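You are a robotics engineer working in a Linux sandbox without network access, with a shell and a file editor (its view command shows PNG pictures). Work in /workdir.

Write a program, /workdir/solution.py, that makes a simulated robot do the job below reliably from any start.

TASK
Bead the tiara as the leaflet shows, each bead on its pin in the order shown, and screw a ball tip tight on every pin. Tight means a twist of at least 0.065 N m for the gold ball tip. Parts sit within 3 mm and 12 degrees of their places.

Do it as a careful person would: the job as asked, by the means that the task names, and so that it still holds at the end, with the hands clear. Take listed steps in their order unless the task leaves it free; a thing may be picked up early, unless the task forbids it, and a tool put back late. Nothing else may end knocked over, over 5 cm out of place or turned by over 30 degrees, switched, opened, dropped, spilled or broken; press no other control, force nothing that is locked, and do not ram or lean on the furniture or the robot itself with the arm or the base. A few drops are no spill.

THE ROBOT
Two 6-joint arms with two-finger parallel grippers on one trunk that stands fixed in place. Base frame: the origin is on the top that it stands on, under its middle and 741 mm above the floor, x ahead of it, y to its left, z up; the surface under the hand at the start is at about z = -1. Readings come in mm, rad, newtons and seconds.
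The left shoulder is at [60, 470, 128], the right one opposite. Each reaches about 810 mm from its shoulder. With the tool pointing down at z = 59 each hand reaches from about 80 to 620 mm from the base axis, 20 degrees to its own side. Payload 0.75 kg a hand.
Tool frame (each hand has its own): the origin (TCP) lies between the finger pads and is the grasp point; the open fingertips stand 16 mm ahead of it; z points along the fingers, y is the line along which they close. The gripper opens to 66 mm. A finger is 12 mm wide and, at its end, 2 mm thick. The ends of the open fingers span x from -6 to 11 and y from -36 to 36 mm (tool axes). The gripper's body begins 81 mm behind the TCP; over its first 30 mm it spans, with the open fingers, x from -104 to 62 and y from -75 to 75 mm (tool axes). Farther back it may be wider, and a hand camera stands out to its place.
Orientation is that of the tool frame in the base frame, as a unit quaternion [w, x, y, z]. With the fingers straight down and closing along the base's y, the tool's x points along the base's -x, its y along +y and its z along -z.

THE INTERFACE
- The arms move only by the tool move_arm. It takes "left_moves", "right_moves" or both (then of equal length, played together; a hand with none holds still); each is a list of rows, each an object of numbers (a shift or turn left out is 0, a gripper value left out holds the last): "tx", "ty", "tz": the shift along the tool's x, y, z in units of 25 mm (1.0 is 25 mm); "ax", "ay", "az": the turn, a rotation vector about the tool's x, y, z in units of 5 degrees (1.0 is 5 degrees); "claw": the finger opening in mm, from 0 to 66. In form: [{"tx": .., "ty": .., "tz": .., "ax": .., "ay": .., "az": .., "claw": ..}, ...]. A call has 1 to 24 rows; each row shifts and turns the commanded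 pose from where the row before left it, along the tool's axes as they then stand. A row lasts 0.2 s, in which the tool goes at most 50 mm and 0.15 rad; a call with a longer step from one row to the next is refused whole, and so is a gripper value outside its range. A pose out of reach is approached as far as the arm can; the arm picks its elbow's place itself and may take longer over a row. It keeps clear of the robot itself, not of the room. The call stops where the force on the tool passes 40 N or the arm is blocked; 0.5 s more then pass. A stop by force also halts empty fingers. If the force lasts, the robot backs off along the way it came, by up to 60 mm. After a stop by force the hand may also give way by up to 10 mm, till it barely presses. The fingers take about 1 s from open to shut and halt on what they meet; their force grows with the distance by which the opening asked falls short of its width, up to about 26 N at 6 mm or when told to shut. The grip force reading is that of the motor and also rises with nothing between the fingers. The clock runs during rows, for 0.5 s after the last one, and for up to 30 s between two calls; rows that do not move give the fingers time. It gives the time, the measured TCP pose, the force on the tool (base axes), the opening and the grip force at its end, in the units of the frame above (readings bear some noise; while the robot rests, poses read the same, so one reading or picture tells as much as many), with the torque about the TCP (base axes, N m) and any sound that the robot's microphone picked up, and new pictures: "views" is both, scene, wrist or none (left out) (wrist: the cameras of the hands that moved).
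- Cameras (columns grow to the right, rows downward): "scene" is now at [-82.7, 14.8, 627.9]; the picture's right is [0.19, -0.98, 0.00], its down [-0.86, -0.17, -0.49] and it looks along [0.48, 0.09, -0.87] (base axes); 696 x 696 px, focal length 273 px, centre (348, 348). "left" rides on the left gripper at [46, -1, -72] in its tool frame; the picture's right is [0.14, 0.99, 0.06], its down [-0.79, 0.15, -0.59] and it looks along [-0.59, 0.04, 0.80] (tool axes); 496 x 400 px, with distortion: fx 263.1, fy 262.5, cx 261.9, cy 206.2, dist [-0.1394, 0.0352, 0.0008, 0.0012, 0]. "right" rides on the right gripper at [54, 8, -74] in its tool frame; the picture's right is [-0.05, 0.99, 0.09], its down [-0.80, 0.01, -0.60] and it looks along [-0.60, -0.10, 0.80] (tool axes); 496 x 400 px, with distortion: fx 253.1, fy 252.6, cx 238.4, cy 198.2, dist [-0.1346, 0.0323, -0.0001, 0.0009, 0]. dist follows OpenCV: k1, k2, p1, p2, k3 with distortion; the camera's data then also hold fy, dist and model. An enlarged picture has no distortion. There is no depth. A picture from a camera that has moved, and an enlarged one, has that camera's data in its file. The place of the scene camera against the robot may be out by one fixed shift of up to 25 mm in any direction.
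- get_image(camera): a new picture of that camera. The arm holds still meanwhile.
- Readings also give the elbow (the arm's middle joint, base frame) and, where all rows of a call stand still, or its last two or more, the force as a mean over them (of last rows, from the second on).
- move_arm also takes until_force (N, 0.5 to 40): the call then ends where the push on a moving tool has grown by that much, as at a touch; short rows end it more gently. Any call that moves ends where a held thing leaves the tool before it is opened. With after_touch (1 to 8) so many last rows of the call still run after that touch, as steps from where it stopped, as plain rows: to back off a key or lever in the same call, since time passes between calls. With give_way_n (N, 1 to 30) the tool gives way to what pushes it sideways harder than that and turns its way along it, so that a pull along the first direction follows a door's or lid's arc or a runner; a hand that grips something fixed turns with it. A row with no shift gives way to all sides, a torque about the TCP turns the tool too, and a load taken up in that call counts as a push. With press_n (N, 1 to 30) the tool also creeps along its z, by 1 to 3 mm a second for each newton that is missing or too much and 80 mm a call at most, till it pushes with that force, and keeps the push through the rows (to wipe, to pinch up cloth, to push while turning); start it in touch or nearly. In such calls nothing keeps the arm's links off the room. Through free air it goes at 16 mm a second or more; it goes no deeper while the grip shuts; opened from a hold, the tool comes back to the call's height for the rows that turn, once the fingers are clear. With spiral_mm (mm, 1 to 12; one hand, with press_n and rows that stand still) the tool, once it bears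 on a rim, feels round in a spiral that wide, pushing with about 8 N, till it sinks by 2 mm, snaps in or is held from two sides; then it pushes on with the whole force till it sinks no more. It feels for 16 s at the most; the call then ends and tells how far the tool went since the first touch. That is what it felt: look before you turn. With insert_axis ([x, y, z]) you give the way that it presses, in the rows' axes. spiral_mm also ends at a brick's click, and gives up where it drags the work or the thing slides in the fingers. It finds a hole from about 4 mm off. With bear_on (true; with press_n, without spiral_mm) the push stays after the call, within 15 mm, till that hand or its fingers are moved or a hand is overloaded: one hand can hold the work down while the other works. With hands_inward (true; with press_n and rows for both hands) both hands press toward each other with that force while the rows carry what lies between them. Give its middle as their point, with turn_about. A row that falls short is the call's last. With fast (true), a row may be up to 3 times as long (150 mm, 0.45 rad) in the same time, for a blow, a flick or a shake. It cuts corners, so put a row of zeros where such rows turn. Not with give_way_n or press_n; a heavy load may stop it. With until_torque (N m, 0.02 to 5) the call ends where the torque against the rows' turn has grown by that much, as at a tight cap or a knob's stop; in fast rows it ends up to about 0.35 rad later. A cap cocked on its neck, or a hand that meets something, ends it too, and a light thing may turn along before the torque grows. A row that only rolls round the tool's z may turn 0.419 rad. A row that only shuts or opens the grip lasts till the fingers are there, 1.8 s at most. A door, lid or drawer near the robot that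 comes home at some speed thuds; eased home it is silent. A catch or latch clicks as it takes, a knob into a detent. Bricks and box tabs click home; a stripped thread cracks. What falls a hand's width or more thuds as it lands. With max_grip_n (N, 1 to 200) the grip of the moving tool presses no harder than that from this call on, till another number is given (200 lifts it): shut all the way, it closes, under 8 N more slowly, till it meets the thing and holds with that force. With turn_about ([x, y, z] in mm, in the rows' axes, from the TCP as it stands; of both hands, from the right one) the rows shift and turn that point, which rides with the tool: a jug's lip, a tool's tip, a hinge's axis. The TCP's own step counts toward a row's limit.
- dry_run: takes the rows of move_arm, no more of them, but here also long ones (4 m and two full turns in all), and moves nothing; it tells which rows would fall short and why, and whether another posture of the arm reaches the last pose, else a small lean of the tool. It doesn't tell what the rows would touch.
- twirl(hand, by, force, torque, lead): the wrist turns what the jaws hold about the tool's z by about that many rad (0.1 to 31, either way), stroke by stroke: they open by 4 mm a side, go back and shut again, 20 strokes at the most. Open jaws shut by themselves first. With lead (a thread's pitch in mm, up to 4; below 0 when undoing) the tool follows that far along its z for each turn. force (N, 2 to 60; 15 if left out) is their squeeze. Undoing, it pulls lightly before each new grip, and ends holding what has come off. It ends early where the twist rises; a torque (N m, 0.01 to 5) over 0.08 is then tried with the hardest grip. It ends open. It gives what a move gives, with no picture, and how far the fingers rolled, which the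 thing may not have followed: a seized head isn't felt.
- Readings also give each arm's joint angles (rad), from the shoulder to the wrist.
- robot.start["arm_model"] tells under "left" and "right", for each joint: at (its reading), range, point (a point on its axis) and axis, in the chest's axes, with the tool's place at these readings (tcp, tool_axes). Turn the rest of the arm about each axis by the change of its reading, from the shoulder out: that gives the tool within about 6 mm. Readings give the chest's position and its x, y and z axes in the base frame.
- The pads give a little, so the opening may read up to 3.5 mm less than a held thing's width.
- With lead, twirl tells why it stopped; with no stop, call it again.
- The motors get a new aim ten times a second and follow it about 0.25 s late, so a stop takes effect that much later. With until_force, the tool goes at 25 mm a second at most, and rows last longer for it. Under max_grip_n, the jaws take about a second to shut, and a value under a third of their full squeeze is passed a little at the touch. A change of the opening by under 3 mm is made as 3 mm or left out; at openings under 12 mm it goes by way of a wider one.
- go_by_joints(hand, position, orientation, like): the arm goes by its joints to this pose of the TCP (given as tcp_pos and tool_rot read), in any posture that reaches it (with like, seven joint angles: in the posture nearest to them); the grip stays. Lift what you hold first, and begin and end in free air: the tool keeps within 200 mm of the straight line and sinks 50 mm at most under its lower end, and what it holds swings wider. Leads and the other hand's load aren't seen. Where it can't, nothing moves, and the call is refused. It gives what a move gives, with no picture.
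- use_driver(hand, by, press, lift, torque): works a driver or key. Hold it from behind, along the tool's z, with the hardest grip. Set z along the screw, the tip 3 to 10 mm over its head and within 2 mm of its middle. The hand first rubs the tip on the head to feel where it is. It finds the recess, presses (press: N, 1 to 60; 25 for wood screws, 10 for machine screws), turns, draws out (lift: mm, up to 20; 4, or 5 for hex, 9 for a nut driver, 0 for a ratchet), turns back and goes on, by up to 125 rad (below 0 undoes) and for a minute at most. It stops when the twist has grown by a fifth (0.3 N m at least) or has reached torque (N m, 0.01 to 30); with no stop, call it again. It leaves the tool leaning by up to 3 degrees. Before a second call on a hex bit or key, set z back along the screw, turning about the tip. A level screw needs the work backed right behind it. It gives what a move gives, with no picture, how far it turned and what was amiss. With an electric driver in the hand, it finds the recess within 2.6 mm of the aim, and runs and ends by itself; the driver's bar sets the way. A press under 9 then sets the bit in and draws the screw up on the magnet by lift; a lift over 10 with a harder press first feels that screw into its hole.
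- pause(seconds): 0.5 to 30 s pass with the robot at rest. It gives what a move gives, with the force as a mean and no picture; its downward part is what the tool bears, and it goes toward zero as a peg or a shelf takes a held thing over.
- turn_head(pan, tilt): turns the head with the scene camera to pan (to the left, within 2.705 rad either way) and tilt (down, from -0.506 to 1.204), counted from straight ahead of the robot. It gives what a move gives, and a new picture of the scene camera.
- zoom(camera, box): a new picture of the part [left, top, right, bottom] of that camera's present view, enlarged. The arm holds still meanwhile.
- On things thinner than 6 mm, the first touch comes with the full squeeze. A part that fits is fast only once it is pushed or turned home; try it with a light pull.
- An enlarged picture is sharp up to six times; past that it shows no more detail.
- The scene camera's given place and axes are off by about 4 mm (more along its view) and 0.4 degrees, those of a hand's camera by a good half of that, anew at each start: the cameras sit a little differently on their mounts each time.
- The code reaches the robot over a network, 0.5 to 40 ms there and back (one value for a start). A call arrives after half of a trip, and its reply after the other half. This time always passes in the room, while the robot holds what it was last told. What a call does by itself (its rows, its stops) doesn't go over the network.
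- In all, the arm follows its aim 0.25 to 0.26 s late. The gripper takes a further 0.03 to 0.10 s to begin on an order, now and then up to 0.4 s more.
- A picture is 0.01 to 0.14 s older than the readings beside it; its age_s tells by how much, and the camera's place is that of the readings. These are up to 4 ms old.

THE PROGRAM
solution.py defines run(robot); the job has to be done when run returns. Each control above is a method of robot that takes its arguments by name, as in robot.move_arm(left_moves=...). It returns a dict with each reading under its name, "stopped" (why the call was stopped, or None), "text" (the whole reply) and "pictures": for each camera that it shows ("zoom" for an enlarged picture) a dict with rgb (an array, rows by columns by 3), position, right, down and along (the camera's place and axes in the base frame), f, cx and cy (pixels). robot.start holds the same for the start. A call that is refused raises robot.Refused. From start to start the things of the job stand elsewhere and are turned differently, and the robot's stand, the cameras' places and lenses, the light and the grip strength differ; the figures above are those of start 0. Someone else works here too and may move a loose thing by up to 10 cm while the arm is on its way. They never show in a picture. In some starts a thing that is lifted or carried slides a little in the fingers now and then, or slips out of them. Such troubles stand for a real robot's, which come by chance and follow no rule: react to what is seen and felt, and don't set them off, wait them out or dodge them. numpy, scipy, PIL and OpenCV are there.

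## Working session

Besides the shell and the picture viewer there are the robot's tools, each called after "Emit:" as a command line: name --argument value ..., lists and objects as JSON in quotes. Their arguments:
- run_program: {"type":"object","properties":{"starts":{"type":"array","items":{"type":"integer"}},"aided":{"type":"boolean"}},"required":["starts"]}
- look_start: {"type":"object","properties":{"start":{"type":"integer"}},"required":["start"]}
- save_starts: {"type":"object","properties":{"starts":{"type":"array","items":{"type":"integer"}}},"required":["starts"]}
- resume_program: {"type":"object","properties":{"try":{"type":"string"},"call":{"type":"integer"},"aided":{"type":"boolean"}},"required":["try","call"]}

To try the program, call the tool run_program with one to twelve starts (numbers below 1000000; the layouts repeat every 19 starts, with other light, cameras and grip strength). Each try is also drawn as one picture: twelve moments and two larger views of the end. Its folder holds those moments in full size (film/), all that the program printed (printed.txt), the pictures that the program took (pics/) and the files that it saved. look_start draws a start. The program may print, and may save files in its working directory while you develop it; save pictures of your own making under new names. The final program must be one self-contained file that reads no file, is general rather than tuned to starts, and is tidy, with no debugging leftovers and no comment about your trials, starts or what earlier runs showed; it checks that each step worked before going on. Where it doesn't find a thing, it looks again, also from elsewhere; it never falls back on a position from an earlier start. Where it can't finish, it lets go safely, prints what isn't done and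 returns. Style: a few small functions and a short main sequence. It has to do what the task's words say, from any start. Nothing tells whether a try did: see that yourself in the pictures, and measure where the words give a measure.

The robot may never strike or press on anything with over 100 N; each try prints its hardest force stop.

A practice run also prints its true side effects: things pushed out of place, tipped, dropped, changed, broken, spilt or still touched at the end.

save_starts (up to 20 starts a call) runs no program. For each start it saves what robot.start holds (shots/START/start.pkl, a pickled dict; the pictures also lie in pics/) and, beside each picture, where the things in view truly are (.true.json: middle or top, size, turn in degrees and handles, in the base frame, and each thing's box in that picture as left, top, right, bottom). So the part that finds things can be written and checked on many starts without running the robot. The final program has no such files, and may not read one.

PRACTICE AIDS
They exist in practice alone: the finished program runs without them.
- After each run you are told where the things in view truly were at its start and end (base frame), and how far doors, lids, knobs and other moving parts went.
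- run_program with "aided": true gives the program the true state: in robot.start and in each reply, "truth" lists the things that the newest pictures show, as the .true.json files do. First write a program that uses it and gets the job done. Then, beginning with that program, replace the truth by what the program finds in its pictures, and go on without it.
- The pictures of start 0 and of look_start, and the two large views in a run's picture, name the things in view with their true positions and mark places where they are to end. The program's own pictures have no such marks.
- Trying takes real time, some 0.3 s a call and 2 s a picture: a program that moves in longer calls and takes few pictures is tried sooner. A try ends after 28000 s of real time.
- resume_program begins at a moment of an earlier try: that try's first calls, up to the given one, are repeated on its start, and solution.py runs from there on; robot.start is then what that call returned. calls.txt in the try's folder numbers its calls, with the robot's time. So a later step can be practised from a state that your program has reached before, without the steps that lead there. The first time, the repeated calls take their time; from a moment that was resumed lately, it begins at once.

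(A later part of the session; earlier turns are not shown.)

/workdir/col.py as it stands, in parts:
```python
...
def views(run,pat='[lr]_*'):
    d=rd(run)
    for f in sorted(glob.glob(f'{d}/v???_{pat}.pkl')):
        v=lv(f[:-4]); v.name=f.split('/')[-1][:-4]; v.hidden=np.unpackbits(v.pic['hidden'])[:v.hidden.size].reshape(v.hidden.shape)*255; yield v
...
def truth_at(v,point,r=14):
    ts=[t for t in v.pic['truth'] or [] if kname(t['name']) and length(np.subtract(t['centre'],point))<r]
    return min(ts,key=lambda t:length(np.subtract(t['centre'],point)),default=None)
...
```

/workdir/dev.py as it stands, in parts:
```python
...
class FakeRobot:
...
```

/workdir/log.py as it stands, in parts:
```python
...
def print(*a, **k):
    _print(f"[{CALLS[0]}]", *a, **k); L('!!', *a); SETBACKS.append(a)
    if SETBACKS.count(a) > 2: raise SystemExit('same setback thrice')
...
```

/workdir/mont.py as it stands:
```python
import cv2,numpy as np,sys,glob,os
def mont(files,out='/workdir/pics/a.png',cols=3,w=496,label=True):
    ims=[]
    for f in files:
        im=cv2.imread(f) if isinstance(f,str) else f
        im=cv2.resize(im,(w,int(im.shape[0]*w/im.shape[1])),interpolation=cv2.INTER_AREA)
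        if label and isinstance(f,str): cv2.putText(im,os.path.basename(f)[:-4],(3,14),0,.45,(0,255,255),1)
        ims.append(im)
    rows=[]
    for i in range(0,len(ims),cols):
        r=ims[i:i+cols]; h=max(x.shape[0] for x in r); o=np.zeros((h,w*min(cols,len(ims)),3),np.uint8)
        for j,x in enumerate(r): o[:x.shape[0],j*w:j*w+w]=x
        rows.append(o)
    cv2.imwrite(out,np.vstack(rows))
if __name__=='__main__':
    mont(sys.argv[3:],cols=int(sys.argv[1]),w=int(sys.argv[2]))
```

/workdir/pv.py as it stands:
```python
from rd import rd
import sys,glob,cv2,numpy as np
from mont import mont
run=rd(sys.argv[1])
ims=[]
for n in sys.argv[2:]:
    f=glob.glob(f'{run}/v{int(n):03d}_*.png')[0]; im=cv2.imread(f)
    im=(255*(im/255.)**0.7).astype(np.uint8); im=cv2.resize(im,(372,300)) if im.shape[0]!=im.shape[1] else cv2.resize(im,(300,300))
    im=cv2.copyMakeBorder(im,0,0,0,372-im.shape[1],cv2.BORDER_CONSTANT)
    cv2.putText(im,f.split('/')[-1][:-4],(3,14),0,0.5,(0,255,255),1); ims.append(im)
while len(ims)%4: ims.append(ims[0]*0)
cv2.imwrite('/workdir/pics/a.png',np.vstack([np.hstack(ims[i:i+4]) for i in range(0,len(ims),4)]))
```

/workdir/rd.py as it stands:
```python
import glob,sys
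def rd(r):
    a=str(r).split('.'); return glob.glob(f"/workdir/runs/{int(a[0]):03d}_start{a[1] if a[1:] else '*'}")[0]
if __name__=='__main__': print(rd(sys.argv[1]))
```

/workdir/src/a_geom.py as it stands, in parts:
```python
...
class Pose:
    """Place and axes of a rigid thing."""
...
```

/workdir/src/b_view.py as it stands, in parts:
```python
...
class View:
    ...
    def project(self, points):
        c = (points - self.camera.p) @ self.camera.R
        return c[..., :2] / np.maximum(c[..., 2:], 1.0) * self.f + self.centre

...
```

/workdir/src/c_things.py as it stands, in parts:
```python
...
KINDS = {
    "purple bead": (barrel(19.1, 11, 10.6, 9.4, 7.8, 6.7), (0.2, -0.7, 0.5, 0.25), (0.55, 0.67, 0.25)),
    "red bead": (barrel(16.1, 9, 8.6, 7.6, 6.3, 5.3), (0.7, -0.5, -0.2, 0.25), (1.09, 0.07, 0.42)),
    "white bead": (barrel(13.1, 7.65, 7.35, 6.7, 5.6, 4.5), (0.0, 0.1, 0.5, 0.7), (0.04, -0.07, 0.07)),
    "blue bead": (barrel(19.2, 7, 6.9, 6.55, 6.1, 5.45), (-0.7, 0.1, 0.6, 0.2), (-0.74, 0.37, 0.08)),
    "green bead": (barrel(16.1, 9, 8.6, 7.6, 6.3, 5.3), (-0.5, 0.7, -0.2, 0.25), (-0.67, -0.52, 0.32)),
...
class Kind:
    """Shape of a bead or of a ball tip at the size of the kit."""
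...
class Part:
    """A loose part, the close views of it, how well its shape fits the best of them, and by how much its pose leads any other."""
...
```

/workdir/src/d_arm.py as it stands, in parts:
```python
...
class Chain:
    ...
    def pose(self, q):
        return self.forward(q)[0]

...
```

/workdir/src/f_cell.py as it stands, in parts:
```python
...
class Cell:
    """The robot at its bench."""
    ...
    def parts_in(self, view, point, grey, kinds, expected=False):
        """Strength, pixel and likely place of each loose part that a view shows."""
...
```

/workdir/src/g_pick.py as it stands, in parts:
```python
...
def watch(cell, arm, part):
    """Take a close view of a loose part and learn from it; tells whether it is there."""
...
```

```bash
cd /workdir && cat > t1.py <<'E'
from col import *
run='39.64'; d=rd(run); c=Cell(FakeRobot(d+'/start.pkl')); part=None
for v in views(run,'[lr]_watch'):
    p=v.pic; n=int(v.name[1:4])
    if not 91<=n<=96: continue
    T=p['tiara']; c.tiara.pose=c.bench.kit=c.bench.home=Pose(T[0],T[1]); c.tiara.size=T[2]; K={n:Kind(n,T[2]) for n in KINDS}
    arm=c.arms[p['side']=='right']; arm.grey=p['grey']; arm.look=lambda *a:v
    part=part or Part(K['white bead'],p['point'])
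    t=truth_at(v,p['point'],30); at=part.pose.p
    print(n,p['point'],'cam',v.camera.p,'true px',v.project(np.array(t['centre'],float)),[(round(float(s),2),px,o.pose.p) for s,px,o in c.parts_in(v,at,arm.grey,[part.kind],True)])
    print('   ',watch(c,arm,part),part.pose.p,part.likeness,[v.project(q.p) for v,q in part.sightings])
E
python3 t1.py;  python3 pv.py 39.64 91 92 93 94
```

```text
91 [324.99 270.76 -17.97] cam [403.76 266.56 117.83] true px [260.73 318.25] [(0.35, array([235.21, 247.78]), array([327.  , 273.55,  -2.98])), (0.56, array([272.92, 360.92]), array([313.37, 271.78,   7.7 ]))]
    True [317.21 274.25 -18.42] 0.41070007572798756 [array([236.34, 247.39])]
92 [323.14 272.8  -12.28] cam [224.48 272.04  96.17] true px [249.98 286.45] [(0.3, array([245.76, 276.93]), array([329.56, 271.37,  -2.98]))]
    True [327.11 273.02  -1.72] 0.7249755116079654 [array([236.18, 251.8 ]), array([254.28, 271.83])]
93 [326.97 272.55  -3.51] cam [291.   378.45  92.84] true px [213.45 251.93] [(0.38, array([169.38, 130.92]), array([309.4 , 295.15,   7.7 ])), (0.35, array([188.61, 271.95]), array([321.71, 253.25,  -2.98]))]
    True [320.32 270.45   4.97] 0.739233967530074 [array([234.77, 251.37]), array([248.11, 273.95]), array([190.89, 256.72])]
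94 [326.82 273.28  -5.05] cam [295.66 263.07 103.91] true px [246.68 184.19] [(0.57, array([245.94, 160.22]), array([319.96, 272.79,  -2.98])), (0.28, array([ 31.64, 231.65]), array([330.38, 240.1 ,  -2.98]))]
    True [319.01 271.37   5.47] 0.8253924815754636 [array([233.76, 252.35]), array([247.11, 272.49]), array([191.23, 256.58]), array([243.46, 161.74])]
95 [324.1  273.43  -5.62] cam [284.16 265.25  97.38] true px [245.34 214.26] [(0.64, array([238.78, 203.07]), array([323.22, 271.73,  -2.98])), (0.2, array([ 45.93, 253.06]), array([330.77, 241.72,  -2.98])), (0.37, array([267.35, 274.49]), array([335.65, 276.37,  -2.98]))]
    True [318.59 271.53   5.45] 0.8253924815754636 [array([229.8 , 254.52]), array([247.08, 272.45]), array([191.21, 256.58]), array([243.47, 161.72]), array([241.64, 191.37])]
96 [323.61 272.75  -5.94] cam [288.5  265.61 100.62] true px [249.43 211.85] [(0.68, array([247.62, 197.27]), array([322.13, 272.42,  -2.98]))]
    True [318.3  271.71   5.65] 0.8253924815754636 [array([229.6 , 255.01]), array([247.29, 272.25]), array([191.33, 256.46]), array([243.48, 161.77]), array([241.71, 191.33]), array([247.59, 188.75])]
```

View /workdir/pics/a.png

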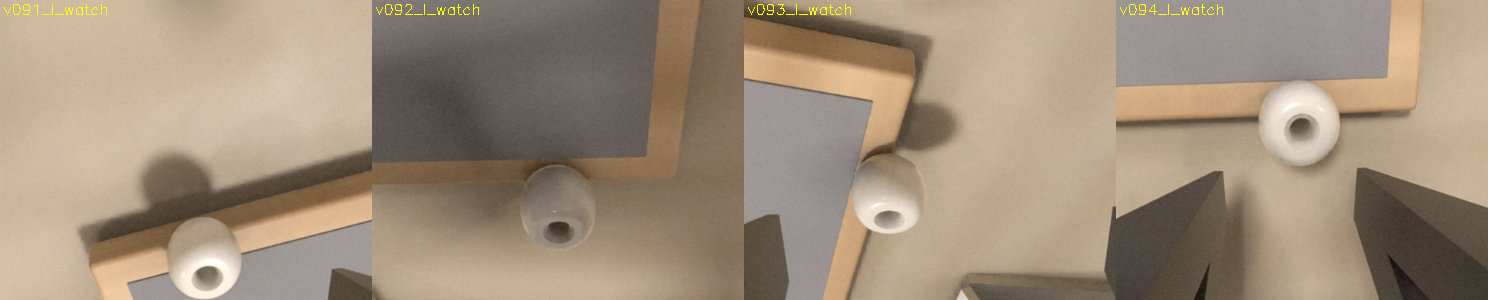

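```bash
cd /workdir && wc -l src/*.py && cat b.sh && cat src/a_geom.py src/b_view.py src/c_things.py
```

```text
   94 src/a_geom.py
  134 src/b_view.py
  254 src/c_things.py
  173 src/d_arm.py
  122 src/e_bench.py
  188 src/f_cell.py
  202 src/g_pick.py
  240 src/h_mount.py
   67 src/i_main.py
 1474 total
#!/bin/bash
cd /workdir; cat src/*.py "$@" > solution.py; python3 -c "exec(compile(open('solution.py').read(),'solution.py','exec'))" && wc -l solution.py
"""Bead the tiara as its leaflet shows and screw a ball tip tight on every pin."""
from itertools import product

import cv2
import numpy as np
from scipy.optimize import least_squares
from scipy.spatial.transform import Rotation

UP = np.array([0.0, 0.0, 1.0])


class Setback(Exception):
    """A step did not work out."""


def first(option):
    """Sort key of options that begin with their cost."""
    return option[0]


def best(fits):
    """The one of some (pose, share) fits with the greatest share."""
    return max(fits, key=lambda fit: fit[1])


# ---------------------------------------------------------------- geometry (mm, rad)

def turn(vector):
    return cv2.Rodrigues(np.asarray(vector, float))[0]


def rotvec(R):
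    return Rotation.from_matrix(R).as_rotvec()


def length(v):
    return np.linalg.norm(v, axis=-1)


def unit(v):
    return np.asarray(v, float) / (length(v)[..., None] + 1e-12)


def angle(a, b):
    return np.arctan2(length(np.cross(a, b)), np.dot(a, b))


def level(degrees):
    """Horizontal direction at an angle from x."""
    return np.array([np.cos(np.radians(degrees)), np.sin(np.radians(degrees)), 0.0])


def standing(axis):
    """Axes whose z is the given direction and whose y is level."""
    return turn(UP * np.arctan2(axis[1], axis[0])) @ turn([0, angle(axis, UP), 0])


def pointing_down(yaw, tilt=0.0):
    """Tool axes, fingers down (degrees); a tilt above 0 lifts the camera's side."""
    return turn(UP * np.radians(yaw)) @ np.diag([-1.0, 1.0, -1.0]) @ turn([0, np.radians(tilt), 0])


def lathe(profile, sides=32):
    """Corners of a solid of revolution about z, from its (radius, height) pairs."""
    a = np.arange(sides) * 2 * np.pi / sides
    return np.vstack([np.c_[r * np.cos(a), r * np.sin(a), np.full(sides, z)] for r, z in profile])


def block(*spans, spacing=1e3):
    """Points that fill a box."""
    return np.array(list(product(*[np.linspace(a, b, 2 + int(abs(b - a) / spacing)) for a, b in spans])))


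class Pose:
    """Place and axes of a rigid thing."""

    def __init__(self, p, R=np.eye(3)):
        self.p, self.R = np.array(p, float), R

    def __call__(self, points):
        return np.asarray(points, float) @ self.R.T + self.p

    def __mul__(self, other):
        return Pose(self(other.p), self.R @ other.R)

    def inverse(self):
        return Pose(-self.R.T @ self.p, self.R.T)

    def moved(self, shift, twist=(0, 0, 0)):
        return Pose(self.p + shift, turn(twist) @ self.R)

    @property
    def axis(self):
        return self.R[:, 2]


# ---------------------------------------------------------------- pictures

def contrast(jump, tint):
    """How well a jump in log colour suits an edge; tint weighs red, green, blue and any change."""
    tint = np.asarray(tint, np.float32)
    return (jump * tint[..., :3]).sum(-1) + tint[..., 3] * length(jump)


def hue(colours):
    """Red and blue against green, of a list of log colours."""
    return np.median(colours[:, ::2] - colours[:, 1:2], axis=0)


def camera_of(picture):
    return Pose(picture["position"], turn(rotvec(np.array([picture[k] for k in ("right", "down", "along")]).T)))


def enlarge(robot, name, lens, camera, point, radius):
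    """A view of what lies within a radius of a point, from a camera with the given lens and pose."""
    x, y, depth = camera.inverse()(point)
    at, (k1, k2) = np.array([x, y]) / depth, lens.get("dist", (0, 0))[:2]
    size, spread = np.array(lens["rgb"].shape[1::-1]), min(at @ at, 2.0)
    half = size / 2 / np.clip(size[1] / 2 * depth / (lens["f"] * radius), 1.02, 6)
    middle = np.clip(at * (1 + k1 * spread + k2 * spread ** 2) * lens["f"] + [lens["cx"], lens["cy"]], half, size - half)
    return View(robot.zoom(camera=name, box=np.r_[middle - half, middle + half].tolist())["pictures"]["zoom"], camera)


class View:
    """A picture without distortion, and the pose of its camera."""

    def __init__(self, picture, camera):
        self.camera, self.f, self.centre = camera, picture["f"], np.array([picture["cx"], picture["cy"]]) - 0.5
        self.log = cv2.GaussianBlur(np.log(picture["rgb"].astype(np.float32) + 15), (0, 0), 0.8)
        self.hidden = np.zeros(self.log.shape[:2], np.uint8)

    def project(self, points):
        c = (points - self.camera.p) @ self.camera.R
        return c[..., :2] / np.maximum(c[..., 2:], 1.0) * self.f + self.centre

    def at_height(self, pixel, z):
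        ray = self.camera.R @ np.r_[(pixel - self.centre) / self.f, 1.0]
        return self.camera.p + ray * (z - self.camera.p[2]) / min(ray[2], -1e-3)

    def px_per_mm(self, point):
        return self.f / max((point - self.camera.p) @ self.camera.axis, 1.0)

    def sample(self, image, pixels):
        flat = pixels.astype(np.float32).reshape(len(pixels), -1, 2)
        out = cv2.remap(image, flat[..., 0], flat[..., 1], cv2.INTER_LINEAR, borderMode=cv2.BORDER_REPLICATE)
        return out.reshape(pixels.shape[:-1] + image.shape[2:])

    def shows(self, pixels, margin=2):
        return ((pixels > margin) & (pixels < np.array(self.hidden.shape[::-1]) - 1 - margin)).all(-1)

    def cover(self, mask, solid):
        pixels = self.project(solid[(solid - self.camera.p) @ self.camera.axis > 10])
        if len(pixels) > 2:
            cv2.fillConvexPoly(mask, cv2.convexHull(np.round(np.clip(pixels, -30000, 30000) * 8).astype(np.int32)), 255, shift=3)

    def hide(self, solids):
        """Mark convex solids as blocking the sight."""
        mask = np.zeros_like(self.hidden)
        for solid in solids:
            self.cover(mask, solid)
        self.hidden |= cv2.dilate(mask, np.ones((5, 5), np.uint8))

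    def outline(self, solids, tint, covers=()):
        """Points on the free silhouette of convex solids, each with its outward normal in the picture and its tint."""
        mask, points, normals = self.hidden.copy(), [], []
        for solid in [*solids, *covers]:
            self.cover(mask, solid)
        for solid in solids:
            pixels = self.project(solid)
            ring = cv2.convexHull(pixels.astype(np.float32), returnPoints=False)[:, 0]
            ring = np.r_[ring, ring[0]]
            sides = np.diff(pixels[ring], axis=0)
            run = np.r_[0, np.cumsum(length(sides))]
            count = int(np.clip(run[-1] / 4, 12, 160))
            at = (np.arange(count) + 0.5) * run[-1] / count
            points.append(np.array([np.interp(at, run, solid[ring, k]) for k in range(3)]).T)
            normals.append(unit(sides[np.searchsorted(run, at) - 1][:, ::-1] * [1, -1]))
        points, normals = np.vstack(points), np.vstack(normals)
        pixels = self.project(points)
        free = self.shows(pixels) & (self.sample(mask, pixels + 2.5 * normals) == 0)
        return points[free], normals[free], np.tile(tint, (free.sum(), 1))

    def edges(self, pixels, normals, tints, reach):
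        """For each outline point the offset of the best edge along its normal, and that edge's strength."""
        steps = np.arange(-np.ceil(reach) - 2, np.ceil(reach) + 2.5, 0.5)
        colours = self.sample(self.log, pixels[:, None] + normals[:, None] * steps[:, None])
        strength, steps = np.maximum(contrast(colours[:, :-4] - colours[:, 4:], tints[:, None]), 0), steps[2:-2]
        peak = (strength[:, 1:-1] >= strength[:, :-2]) & (strength[:, 1:-1] >= strength[:, 2:])
        liking = np.sqrt(strength[:, 1:-1]) * peak * np.exp(-0.5 * (steps[1:-1] / reach) ** 2)
        best, each = liking.argmax(1) + 1, np.arange(len(pixels))
        a, b, c = (strength[each, best + k] for k in (-1, 0, 1))
        return steps[best] + 0.25 * np.clip((a - c) / (a - 2 * b + c - 1e-6), -1, 1), b * (liking.max(1) > 0)

    def fit(self, thing, pose, reaches, doubt):
        """Move a thing's pose till its outline lies on edges; also tells the share of it that does.

        reaches are search widths in px; doubt is how far the pose may be out along and about its own axes.
        """
        axes = np.kron(np.eye(2), pose.R)
        total, stiffness, share = np.zeros(6), axes / np.square(doubt) @ axes.T, 0.0
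        for reach in reaches:
            points, normals, tints = thing.outline(self, pose)
            if len(points) < 10:
                return pose, 0.0
            miss, strength = self.edges(self.project(points), normals, tints, reach)
            c = self.camera.inverse()(points)
            slope = np.c_[normals, -(normals * c[:, :2]).sum(1) / c[:, 2]] * (self.f / c[:, 2:]) @ self.camera.R.T
            J, step = np.c_[slope, np.cross(points - pose.p, slope)], np.zeros(6)
            trust = strength ** 2 / (strength ** 2 + 0.05 ** 2)
            for width in (reach, reach / 2, reach / 3):
                weight = trust / (1 + ((miss - J @ step) / width) ** 2) ** 2 / (2 + reach) ** 2
                step = np.linalg.solve(J.T @ (J * weight[:, None]) + stiffness, J.T @ (weight * miss) - stiffness @ total)
            pose, total = pose.moved(step[:3], step[3:]), total + step
            share = np.mean(trust * np.exp(-0.5 * ((miss - J @ step) / (0.45 * reach)) ** 2))
        return pose, share

    def align(self, thing, pose, reach, plane=np.eye(3)[:2]):
        """Shift a thing's pose in a plane, by up to reach mm, to where its outline matches best."""
        points, normals, tints = thing.outline(self, pose)
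        if len(points) < 10:
            return pose
        scale, thin = self.px_per_mm(pose.p), slice(None, None, len(points) // 200 + 1)
        stride = max(1.0, reach * scale / 35)
        smooth, span = cv2.GaussianBlur(self.log, (0, 0), 0.6 * stride), np.arange(-reach, reach, stride / scale)
        shifts = np.array(list(product(span, span))) @ plane
        at, across = self.project(points[thin, None] + shifts), normals[thin, None] * stride
        jump = self.sample(smooth, at - across) - self.sample(smooth, at + across)
        return pose.moved(shifts[(np.tanh(contrast(jump, tints[thin, None]) / 0.25) * self.shows(at)).sum(0).argmax()])


# ---------------------------------------------------------------- shapes of the things

GOLD = (0.6, 0.3, -0.9, 0.15)
THREAD_START = 2.8  # how far a pin's end goes into a ball tip before the thread takes
THREAD_RUN = 2.0  # how much farther it goes till the tip is tight
PITCH = 0.8


def barrel(height, *radii):
    """Profile of a bead, from its radii between the middle and an end."""
    half = list(zip(radii, np.array([0, 0.4, 0.7, 0.9, 1]) * height / 2))
    return half + [(r, -z) for r, z in half[1:]]


# For each kind of part: its profile about its middle, the tint of its edge, and its looks (red and blue against green, shine).
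KINDS = {
    "purple bead": (barrel(19.1, 11, 10.6, 9.4, 7.8, 6.7), (0.2, -0.7, 0.5, 0.25), (0.55, 0.67, 0.25)),
    "red bead": (barrel(16.1, 9, 8.6, 7.6, 6.3, 5.3), (0.7, -0.5, -0.2, 0.25), (1.09, 0.07, 0.42)),
    "white bead": (barrel(13.1, 7.65, 7.35, 6.7, 5.6, 4.5), (0.0, 0.1, 0.5, 0.7), (0.04, -0.07, 0.07)),
    "blue bead": (barrel(19.2, 7, 6.9, 6.55, 6.1, 5.45), (-0.7, 0.1, 0.6, 0.2), (-0.74, 0.37, 0.08)),
    "green bead": (barrel(16.1, 9, 8.6, 7.6, 6.3, 5.3), (-0.5, 0.7, -0.2, 0.25), (-0.67, -0.52, 0.32)),
    "yellow bead": (barrel(13.1, 7.65, 7.35, 6.7, 5.6, 4.5), GOLD, (0.23, -1.16, 0.44)),
    "ball tip": ([(4.5, -7.7), (6.3, -5.2), (7, -2.8), (7, 1.8), (6.3, 4.4), (4.1, 6.8), (1.5, 7.7)], GOLD, (0.27, -0.72, 0.63)),
}


class Kind:
    """Shape of a bead or of a ball tip at the size of the kit."""

    def __init__(self, name, size):
        profile, self.tint, self.looks = KINDS[name]
        self.name, self.is_bead, self.solid = name, name.endswith("bead"), lathe(profile) * size
        self.radius, self.height = self.solid[:, 0].max(), np.ptp(self.solid[:, 2])
        self.reach, self.bore = max(self.radius, self.height / 2), (3.2 if self.is_bead else 2.2) * size
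        self.is_long = self.reach > 1.2 * self.radius

    def depth(self, axis):
        """How far it reaches below its middle when its axis points that way."""
        return -(self.solid @ standing(axis)[2]).min()

    def rim(self, view, pose, radius):
        """A circle round the hole that faces the camera, if one does."""
        facing = unit(view.camera.p - pose.p) @ pose.axis
        if (abs(facing) if self.is_bead else -facing) > 0.3:
            return pose(lathe([(radius * self.bore, np.sign(facing) * self.height / 2)], 24))

    def crease(self, view, pose):
        """The stretch in sight of the line where a ball tip's dome meets its body."""
        outward = lathe([(1, 0)], 64) @ pose.R.T
        points = pose.p + self.radius * (outward + 0.25 * pose.axis)
        pixels = view.project(points)
        normals = unit((view.project(points + np.cross(outward, pose.axis)) - pixels)[:, ::-1] * [1, -1])
        seen = ((unit(view.camera.p - points) * outward).sum(1) > 0.2) & (view.sample(view.hidden, pixels) == 0)
        return points[seen], normals[seen], np.tile([0, 0, 0, 0.4], (seen.sum(), 1))

    def outline(self, view, pose):
        lines, rim = [view.outline([pose(self.solid)], self.tint)], self.rim(view, pose, 1)
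        if rim is not None:
            rim, outward, tints = view.outline([rim], self.tint)
            lines.append((rim, -outward, tints))
        if not self.is_bead:
            lines.append(self.crease(view, pose))
        return [np.vstack(column) for column in zip(*lines)]

    def marks_show(self, view, pose):
        """Above 0 where hole and crease are seen as they should be at this pose, below 0 where they are missing."""
        score, scale = 0.0, view.px_per_mm(pose.p)
        if self.rim(view, pose, 1) is not None:
            hole, face = (view.sample(view.log, view.project(self.rim(view, pose, radius))[None]).max(2) for radius in (0.6, 1.3))
            score += np.tanh(np.median(face - hole) / 0.3) - 0.4
        points, normals, tints = self.crease(view, pose)
        if not self.is_bead and len(points) > 5:
            miss, strength = view.edges(view.project(points), normals, tints, 0.8 * scale)
            score += np.mean(np.tanh(strength / 0.06) * np.exp(-0.5 * (miss / scale / 0.3) ** 2)) - 0.5
        return score

    def rests(self):
        """The directions in which its axis may point when it lies loose."""
        lying = [level(a) * np.sin(lean) + UP * np.cos(lean) for lean in np.radians([70, 90] if self.is_bead else [83, 106]) for a in range(0, 360, 15)]
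        return np.array([UP] + (lying[24:36] if self.is_long else lying[:36] if self.is_bead else lying + [-UP]))

    def fit(self, view, pose, doubt, sway):
        """Fit a pose that may be out by so many mm along its axes, and by sway rad."""
        reaches = [reach * view.px_per_mm(pose.p) for reach in (4, 3, 2, 1.5, 1, 0.7, 0.5, 0.4) if reach <= max(doubt)]
        return view.fit(self, pose, reaches, [*doubt, sway, sway, 0.001])

    def colour_shows(self, view, pixel, scale, grey, expected):
        """Whether the colour round a pixel is this kind's; where it is expected, it may be paled by reflections."""
        rings = np.multiply.outer([0, 0.15, 0.3, 0.45, 0.6, 0.7], lathe([(1, 0)], 16)[:, :2])
        colours = view.sample(view.log, pixel + rings * self.radius * scale)
        body, own, white = colours[3:].reshape(-1, 3), self.looks[:2], self.name == "white bead"
        seen = hue(body) - grey
        if expected:
            return length(seen) < 0.38 if white else unit(seen) @ unit(own) > 0.75 and length(seen) > 0.22 * length(own)
        looks = np.r_[seen, 0.4 * (colours[:5, :, 2].max() - np.median(body[:, 2]))]
        if white:
            return length(looks - self.looks) < 0.15 and np.median(body) > np.median(view.log[::8, ::8].max(2)) - 0.42
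        nearest = min((angle(looks, KINDS[name][2]), name) for name in KINDS if name != "white bead")
        return nearest[1] == self.name and nearest[0] < 0.45 and length(looks) > 0.62 * length(self.looks)

    def spots(self, view, point, grey, expected):
        """Strength and pixel of each place where the kind shows; point is one at about that distance."""
        scale, ring, rim = view.px_per_mm(point), lathe([(1, 0)], 16)[:, :2], 20
        small = cv2.GaussianBlur(cv2.resize(view.log, None, fx=1 / scale, fy=1 / scale, interpolation=cv2.INTER_AREA), (0, 0), 0.7)
        padded, (rows, columns) = np.pad(small, ((rim, rim), (rim, rim), (0, 0)), "edge"), small.shape[:2]
        inside, outside = ([padded[y:y + rows, x:x + columns] for x, y in np.round(ring * radius + rim).astype(int)]
                           for radius in (0.65 * self.radius, 1.3 * self.reach + 1.5))
        jumps = np.sort([contrast(a - b, self.tint) for a, b in zip(inside, outside)], axis=0)
        score = cv2.GaussianBlur(jumps[2:8].mean(0), (0, 0), 1.2)
        for y, x in np.argwhere((score == cv2.dilate(score, np.ones((15, 15)))) & (score > 0.2)):
            pixel = (np.array([x, y]) + 0.5) * scale - 0.5
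            in_sight = view.shows(pixel, 0.5 * self.radius * scale) and not view.hidden[int(pixel[1]), int(pixel[0])]
            if in_sight and self.colour_shows(view, pixel, scale, grey, expected):
                yield score[y, x], pixel


class Part:
    """A loose part, the close views of it, how well its shape fits the best of them, and by how much its pose leads any other."""

    def __init__(self, kind, point):
        self.kind, self.pose, self.sightings, self.likeness, self.lead = kind, Pose(point), [], 0.0, 0.0

    def learn(self, view, pixels):
        """Improve the pose by a close view in which the part shows at about one of the pixels; tells whether its shape is there."""
        kind, rests, at = self.kind, self.kind.rests(), self.pose.p
        starts = [view.at_height(pixel, at[2]) for pixel in pixels]
        found = [best(kind.fit(view, Pose(start, standing(axis)), [25] * 3, 0.05) for axis in rests) for start in starts]
        pose, share = max(found, key=lambda fit: fit[1] - length(view.at_height(view.project(fit[0].p), at[2]) - at) / 70, default=(None, 0))
        if share < 0.3:
            return False
        self.likeness = max(self.likeness, share)
        self.intersect(self.sightings + [(view, pose)])
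        fits, votes = self.poll(kind)
        rest = votes.argmax()
        alike = abs(rests @ rests[rest]) if kind.is_bead else rests @ rests[rest]
        self.lead = votes[rest] - votes[alike < 0.8].max()
        self.intersect([(view, kind.fit(view, pose, [2] * 3, 0.2)[0] if rest else Pose(pose.p)) for view, pose, _ in fits[rest]])
        return True

    def poll(self, kind):
        """Fit a kind to all views, lying each way that it can; gives the fits and the votes for each way."""
        starts = [(view, view.at_height(view.project(pose.p), self.pose.p[2])) for view, pose in self.sightings]
        fits = [[(view, *kind.fit(view, Pose(start, standing(axis)), [3] * 3, 0.05)) for view, start in starts] for axis in kind.rests()]
        votes = np.array([sum(share + 0.3 * kind.marks_show(view, pose) for view, pose, share in each) for each in fits])
        votes[0] += 0.04 * len(starts)
        return fits, votes

    def intersect(self, sightings):
        """Take the pose that agrees best with those seen in some views; later views count more."""
        rays = [unit(pose.p - view.camera.p) for view, pose in sightings]
        weights = [(np.eye(3) - 0.99 * np.outer(ray, ray)) * 2 ** i for i, ray in enumerate(rays)]
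        middle = np.linalg.solve(sum(weights), sum(weight @ pose.p for weight, (_, pose) in zip(weights, sightings)))
        self.pose, self.sightings = Pose(middle, standing(unit(sum(pose.axis for _, pose in sightings)))), sightings


class Pin:
    """A pin of the tiara, the kinds that are on it from the band up, and how far its ball tip is screwed down."""

    def __init__(self, name, bearing, top):
        self.name, self.foot, self.top = name, -68 * level(-bearing) + UP * 18.5, top
        self.stack, self.sunk = [], 0.0


class Tiara:
    """The band with its pins, held round a disc in the middle of the board."""

    def __init__(self):
        self.size, self.pose = 1.0, Pose([290, 15, 5])
        self.pins = [Pin(*pin) for pin in (("left outer", 68.1, 42.2), ("left inner", 33.9, 52.6), ("centre", 0, 91.5),
                                           ("right inner", -33.9, 52.6), ("right outer", -68.1, 42.2))]

    def end(self, pin):
        return self.pose(np.r_[pin.foot[:2], pin.top] * self.size)

    def seat(self, pin, place, kind=None):
        """Where the middle of the part at a place up a pin belongs."""
        kind = kind or pin.stack[place]
        if kind.is_bead:
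            return self.pose(pin.foot * self.size) + UP * (sum(below.height for below in pin.stack[:place]) + kind.height / 2)
        return self.end(pin) + UP * (kind.height / 2 - THREAD_START * self.size - pin.sunk)

    def pull(self, pin, seen):
        """Bring a pin under a point; the band turns round its disc more easily than it slides."""
        before, after = self.end(pin) - self.pose.p, seen - self.pose.p
        self.pose = self.pose.moved(0, UP * np.cross(before, after)[2] / (before[:2] @ after[:2]))
        self.pose = self.pose.moved((seen - self.end(pin)) * [1, 1, 0])

    def worn(self):
        """Solids a little larger than the parts on the pins."""
        return [kind.solid * 1.1 + self.seat(pin, i) for pin in self.pins for i, kind in enumerate(pin.stack)]

    def grey(self, view, pose):
        """The hue of the board round the band."""
        pixels = view.project(pose(lathe([(85, 0), (95, 0)]) * self.size))
        return hue(view.sample(view.log, pixels[view.shows(pixels) & (view.sample(view.hidden, pixels) == 0)]))

    def outline(self, view, pose):
        eye, solids = pose.inverse()(view.camera.p) / self.size, []
        for pin in self.pins:
            rise = pin.top - pin.foot[2]
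            solids += [lathe([(4.7, 0), (4.7, -3.8)], 20) + pin.foot, lathe([(1.55, 0), (1.55, rise - 2), (0.7, rise)], 12) + pin.foot]
        for start in range(-120, 120, 8):
            wall = [(70.2, 0)] if eye @ -level(start + 4) > 70 else []
            solids.append(np.array([-r * level(a) + UP * z for a in (start, start + 8) for r, z in [(65.8, 14.6), (70.2, 14.6)] + wall]))
        return view.outline([pose(solid * self.size) for solid in solids], GOLD, [(pose * self.pose.inverse())(solid) for solid in self.worn()])


class Thread:
    """The bright threaded stretch of a pin; its pose is that of the pin's end."""

    def __init__(self, size):
        self.solid = lathe([(1.65, -5.4), (1.65, -2.1), (0.8, -0.4)], 20) * size

    def outline(self, view, pose):
        return view.outline([pose(self.solid)], (0.7, 0.4, -0.6, 0.0))


class Leaflet:
    """The leaning card behind the board; its pose is that of the middle of its foot."""

    half_width, height, lean = 210, 260, 0.577

    def __init__(self):
        self.pose, corners = Pose([500, 0, 0]), block((0, 0), (-self.half_width, self.half_width), (0, self.height), spacing=30)
        self.solid = corners + np.outer(corners[:, 2], [self.lean, 0, 0])

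    def outline(self, view, pose):
        return view.outline([pose(self.solid)], (0.0, 0.1, 0.4, 0.3))


class Fingers:
    """The two fingers at an opening, in the tool's axes."""

    END = np.array([[8.2, 0, 15], [8.2, 1.7, 15], [-1.6, 0, 15], [-1.6, 1.7, 15]])
    ROOT = np.array([[15.4, 3, -20], [15.4, 16.5, -20], [-13.5, 3.1, -20], [-13.5, 16.5, -20]])

    def __init__(self, opening):
        self.opening = opening

    def both(self, points):
        return [(points + [0, self.opening / 2, 0]) * [1, side, 1] for side in (1, -1)]

    def cut(self, z):
        return self.END + (self.ROOT - self.END) * (15 - z) / 35

    def solids(self):
        return self.both(np.vstack([self.END, self.cut(-55)])) + self.both(block((-24, 32), (5, 45), (-36, -55)))

    def outline(self, view, pose):
        line = view.outline([pose(solid) for solid in self.both(np.vstack([self.END, self.ROOT]))], (-0.33, -0.33, -0.33, 0.1))
        near_end = pose.inverse()(line[0])[:, 2] > -12
        return [column[near_end] for column in line]
```

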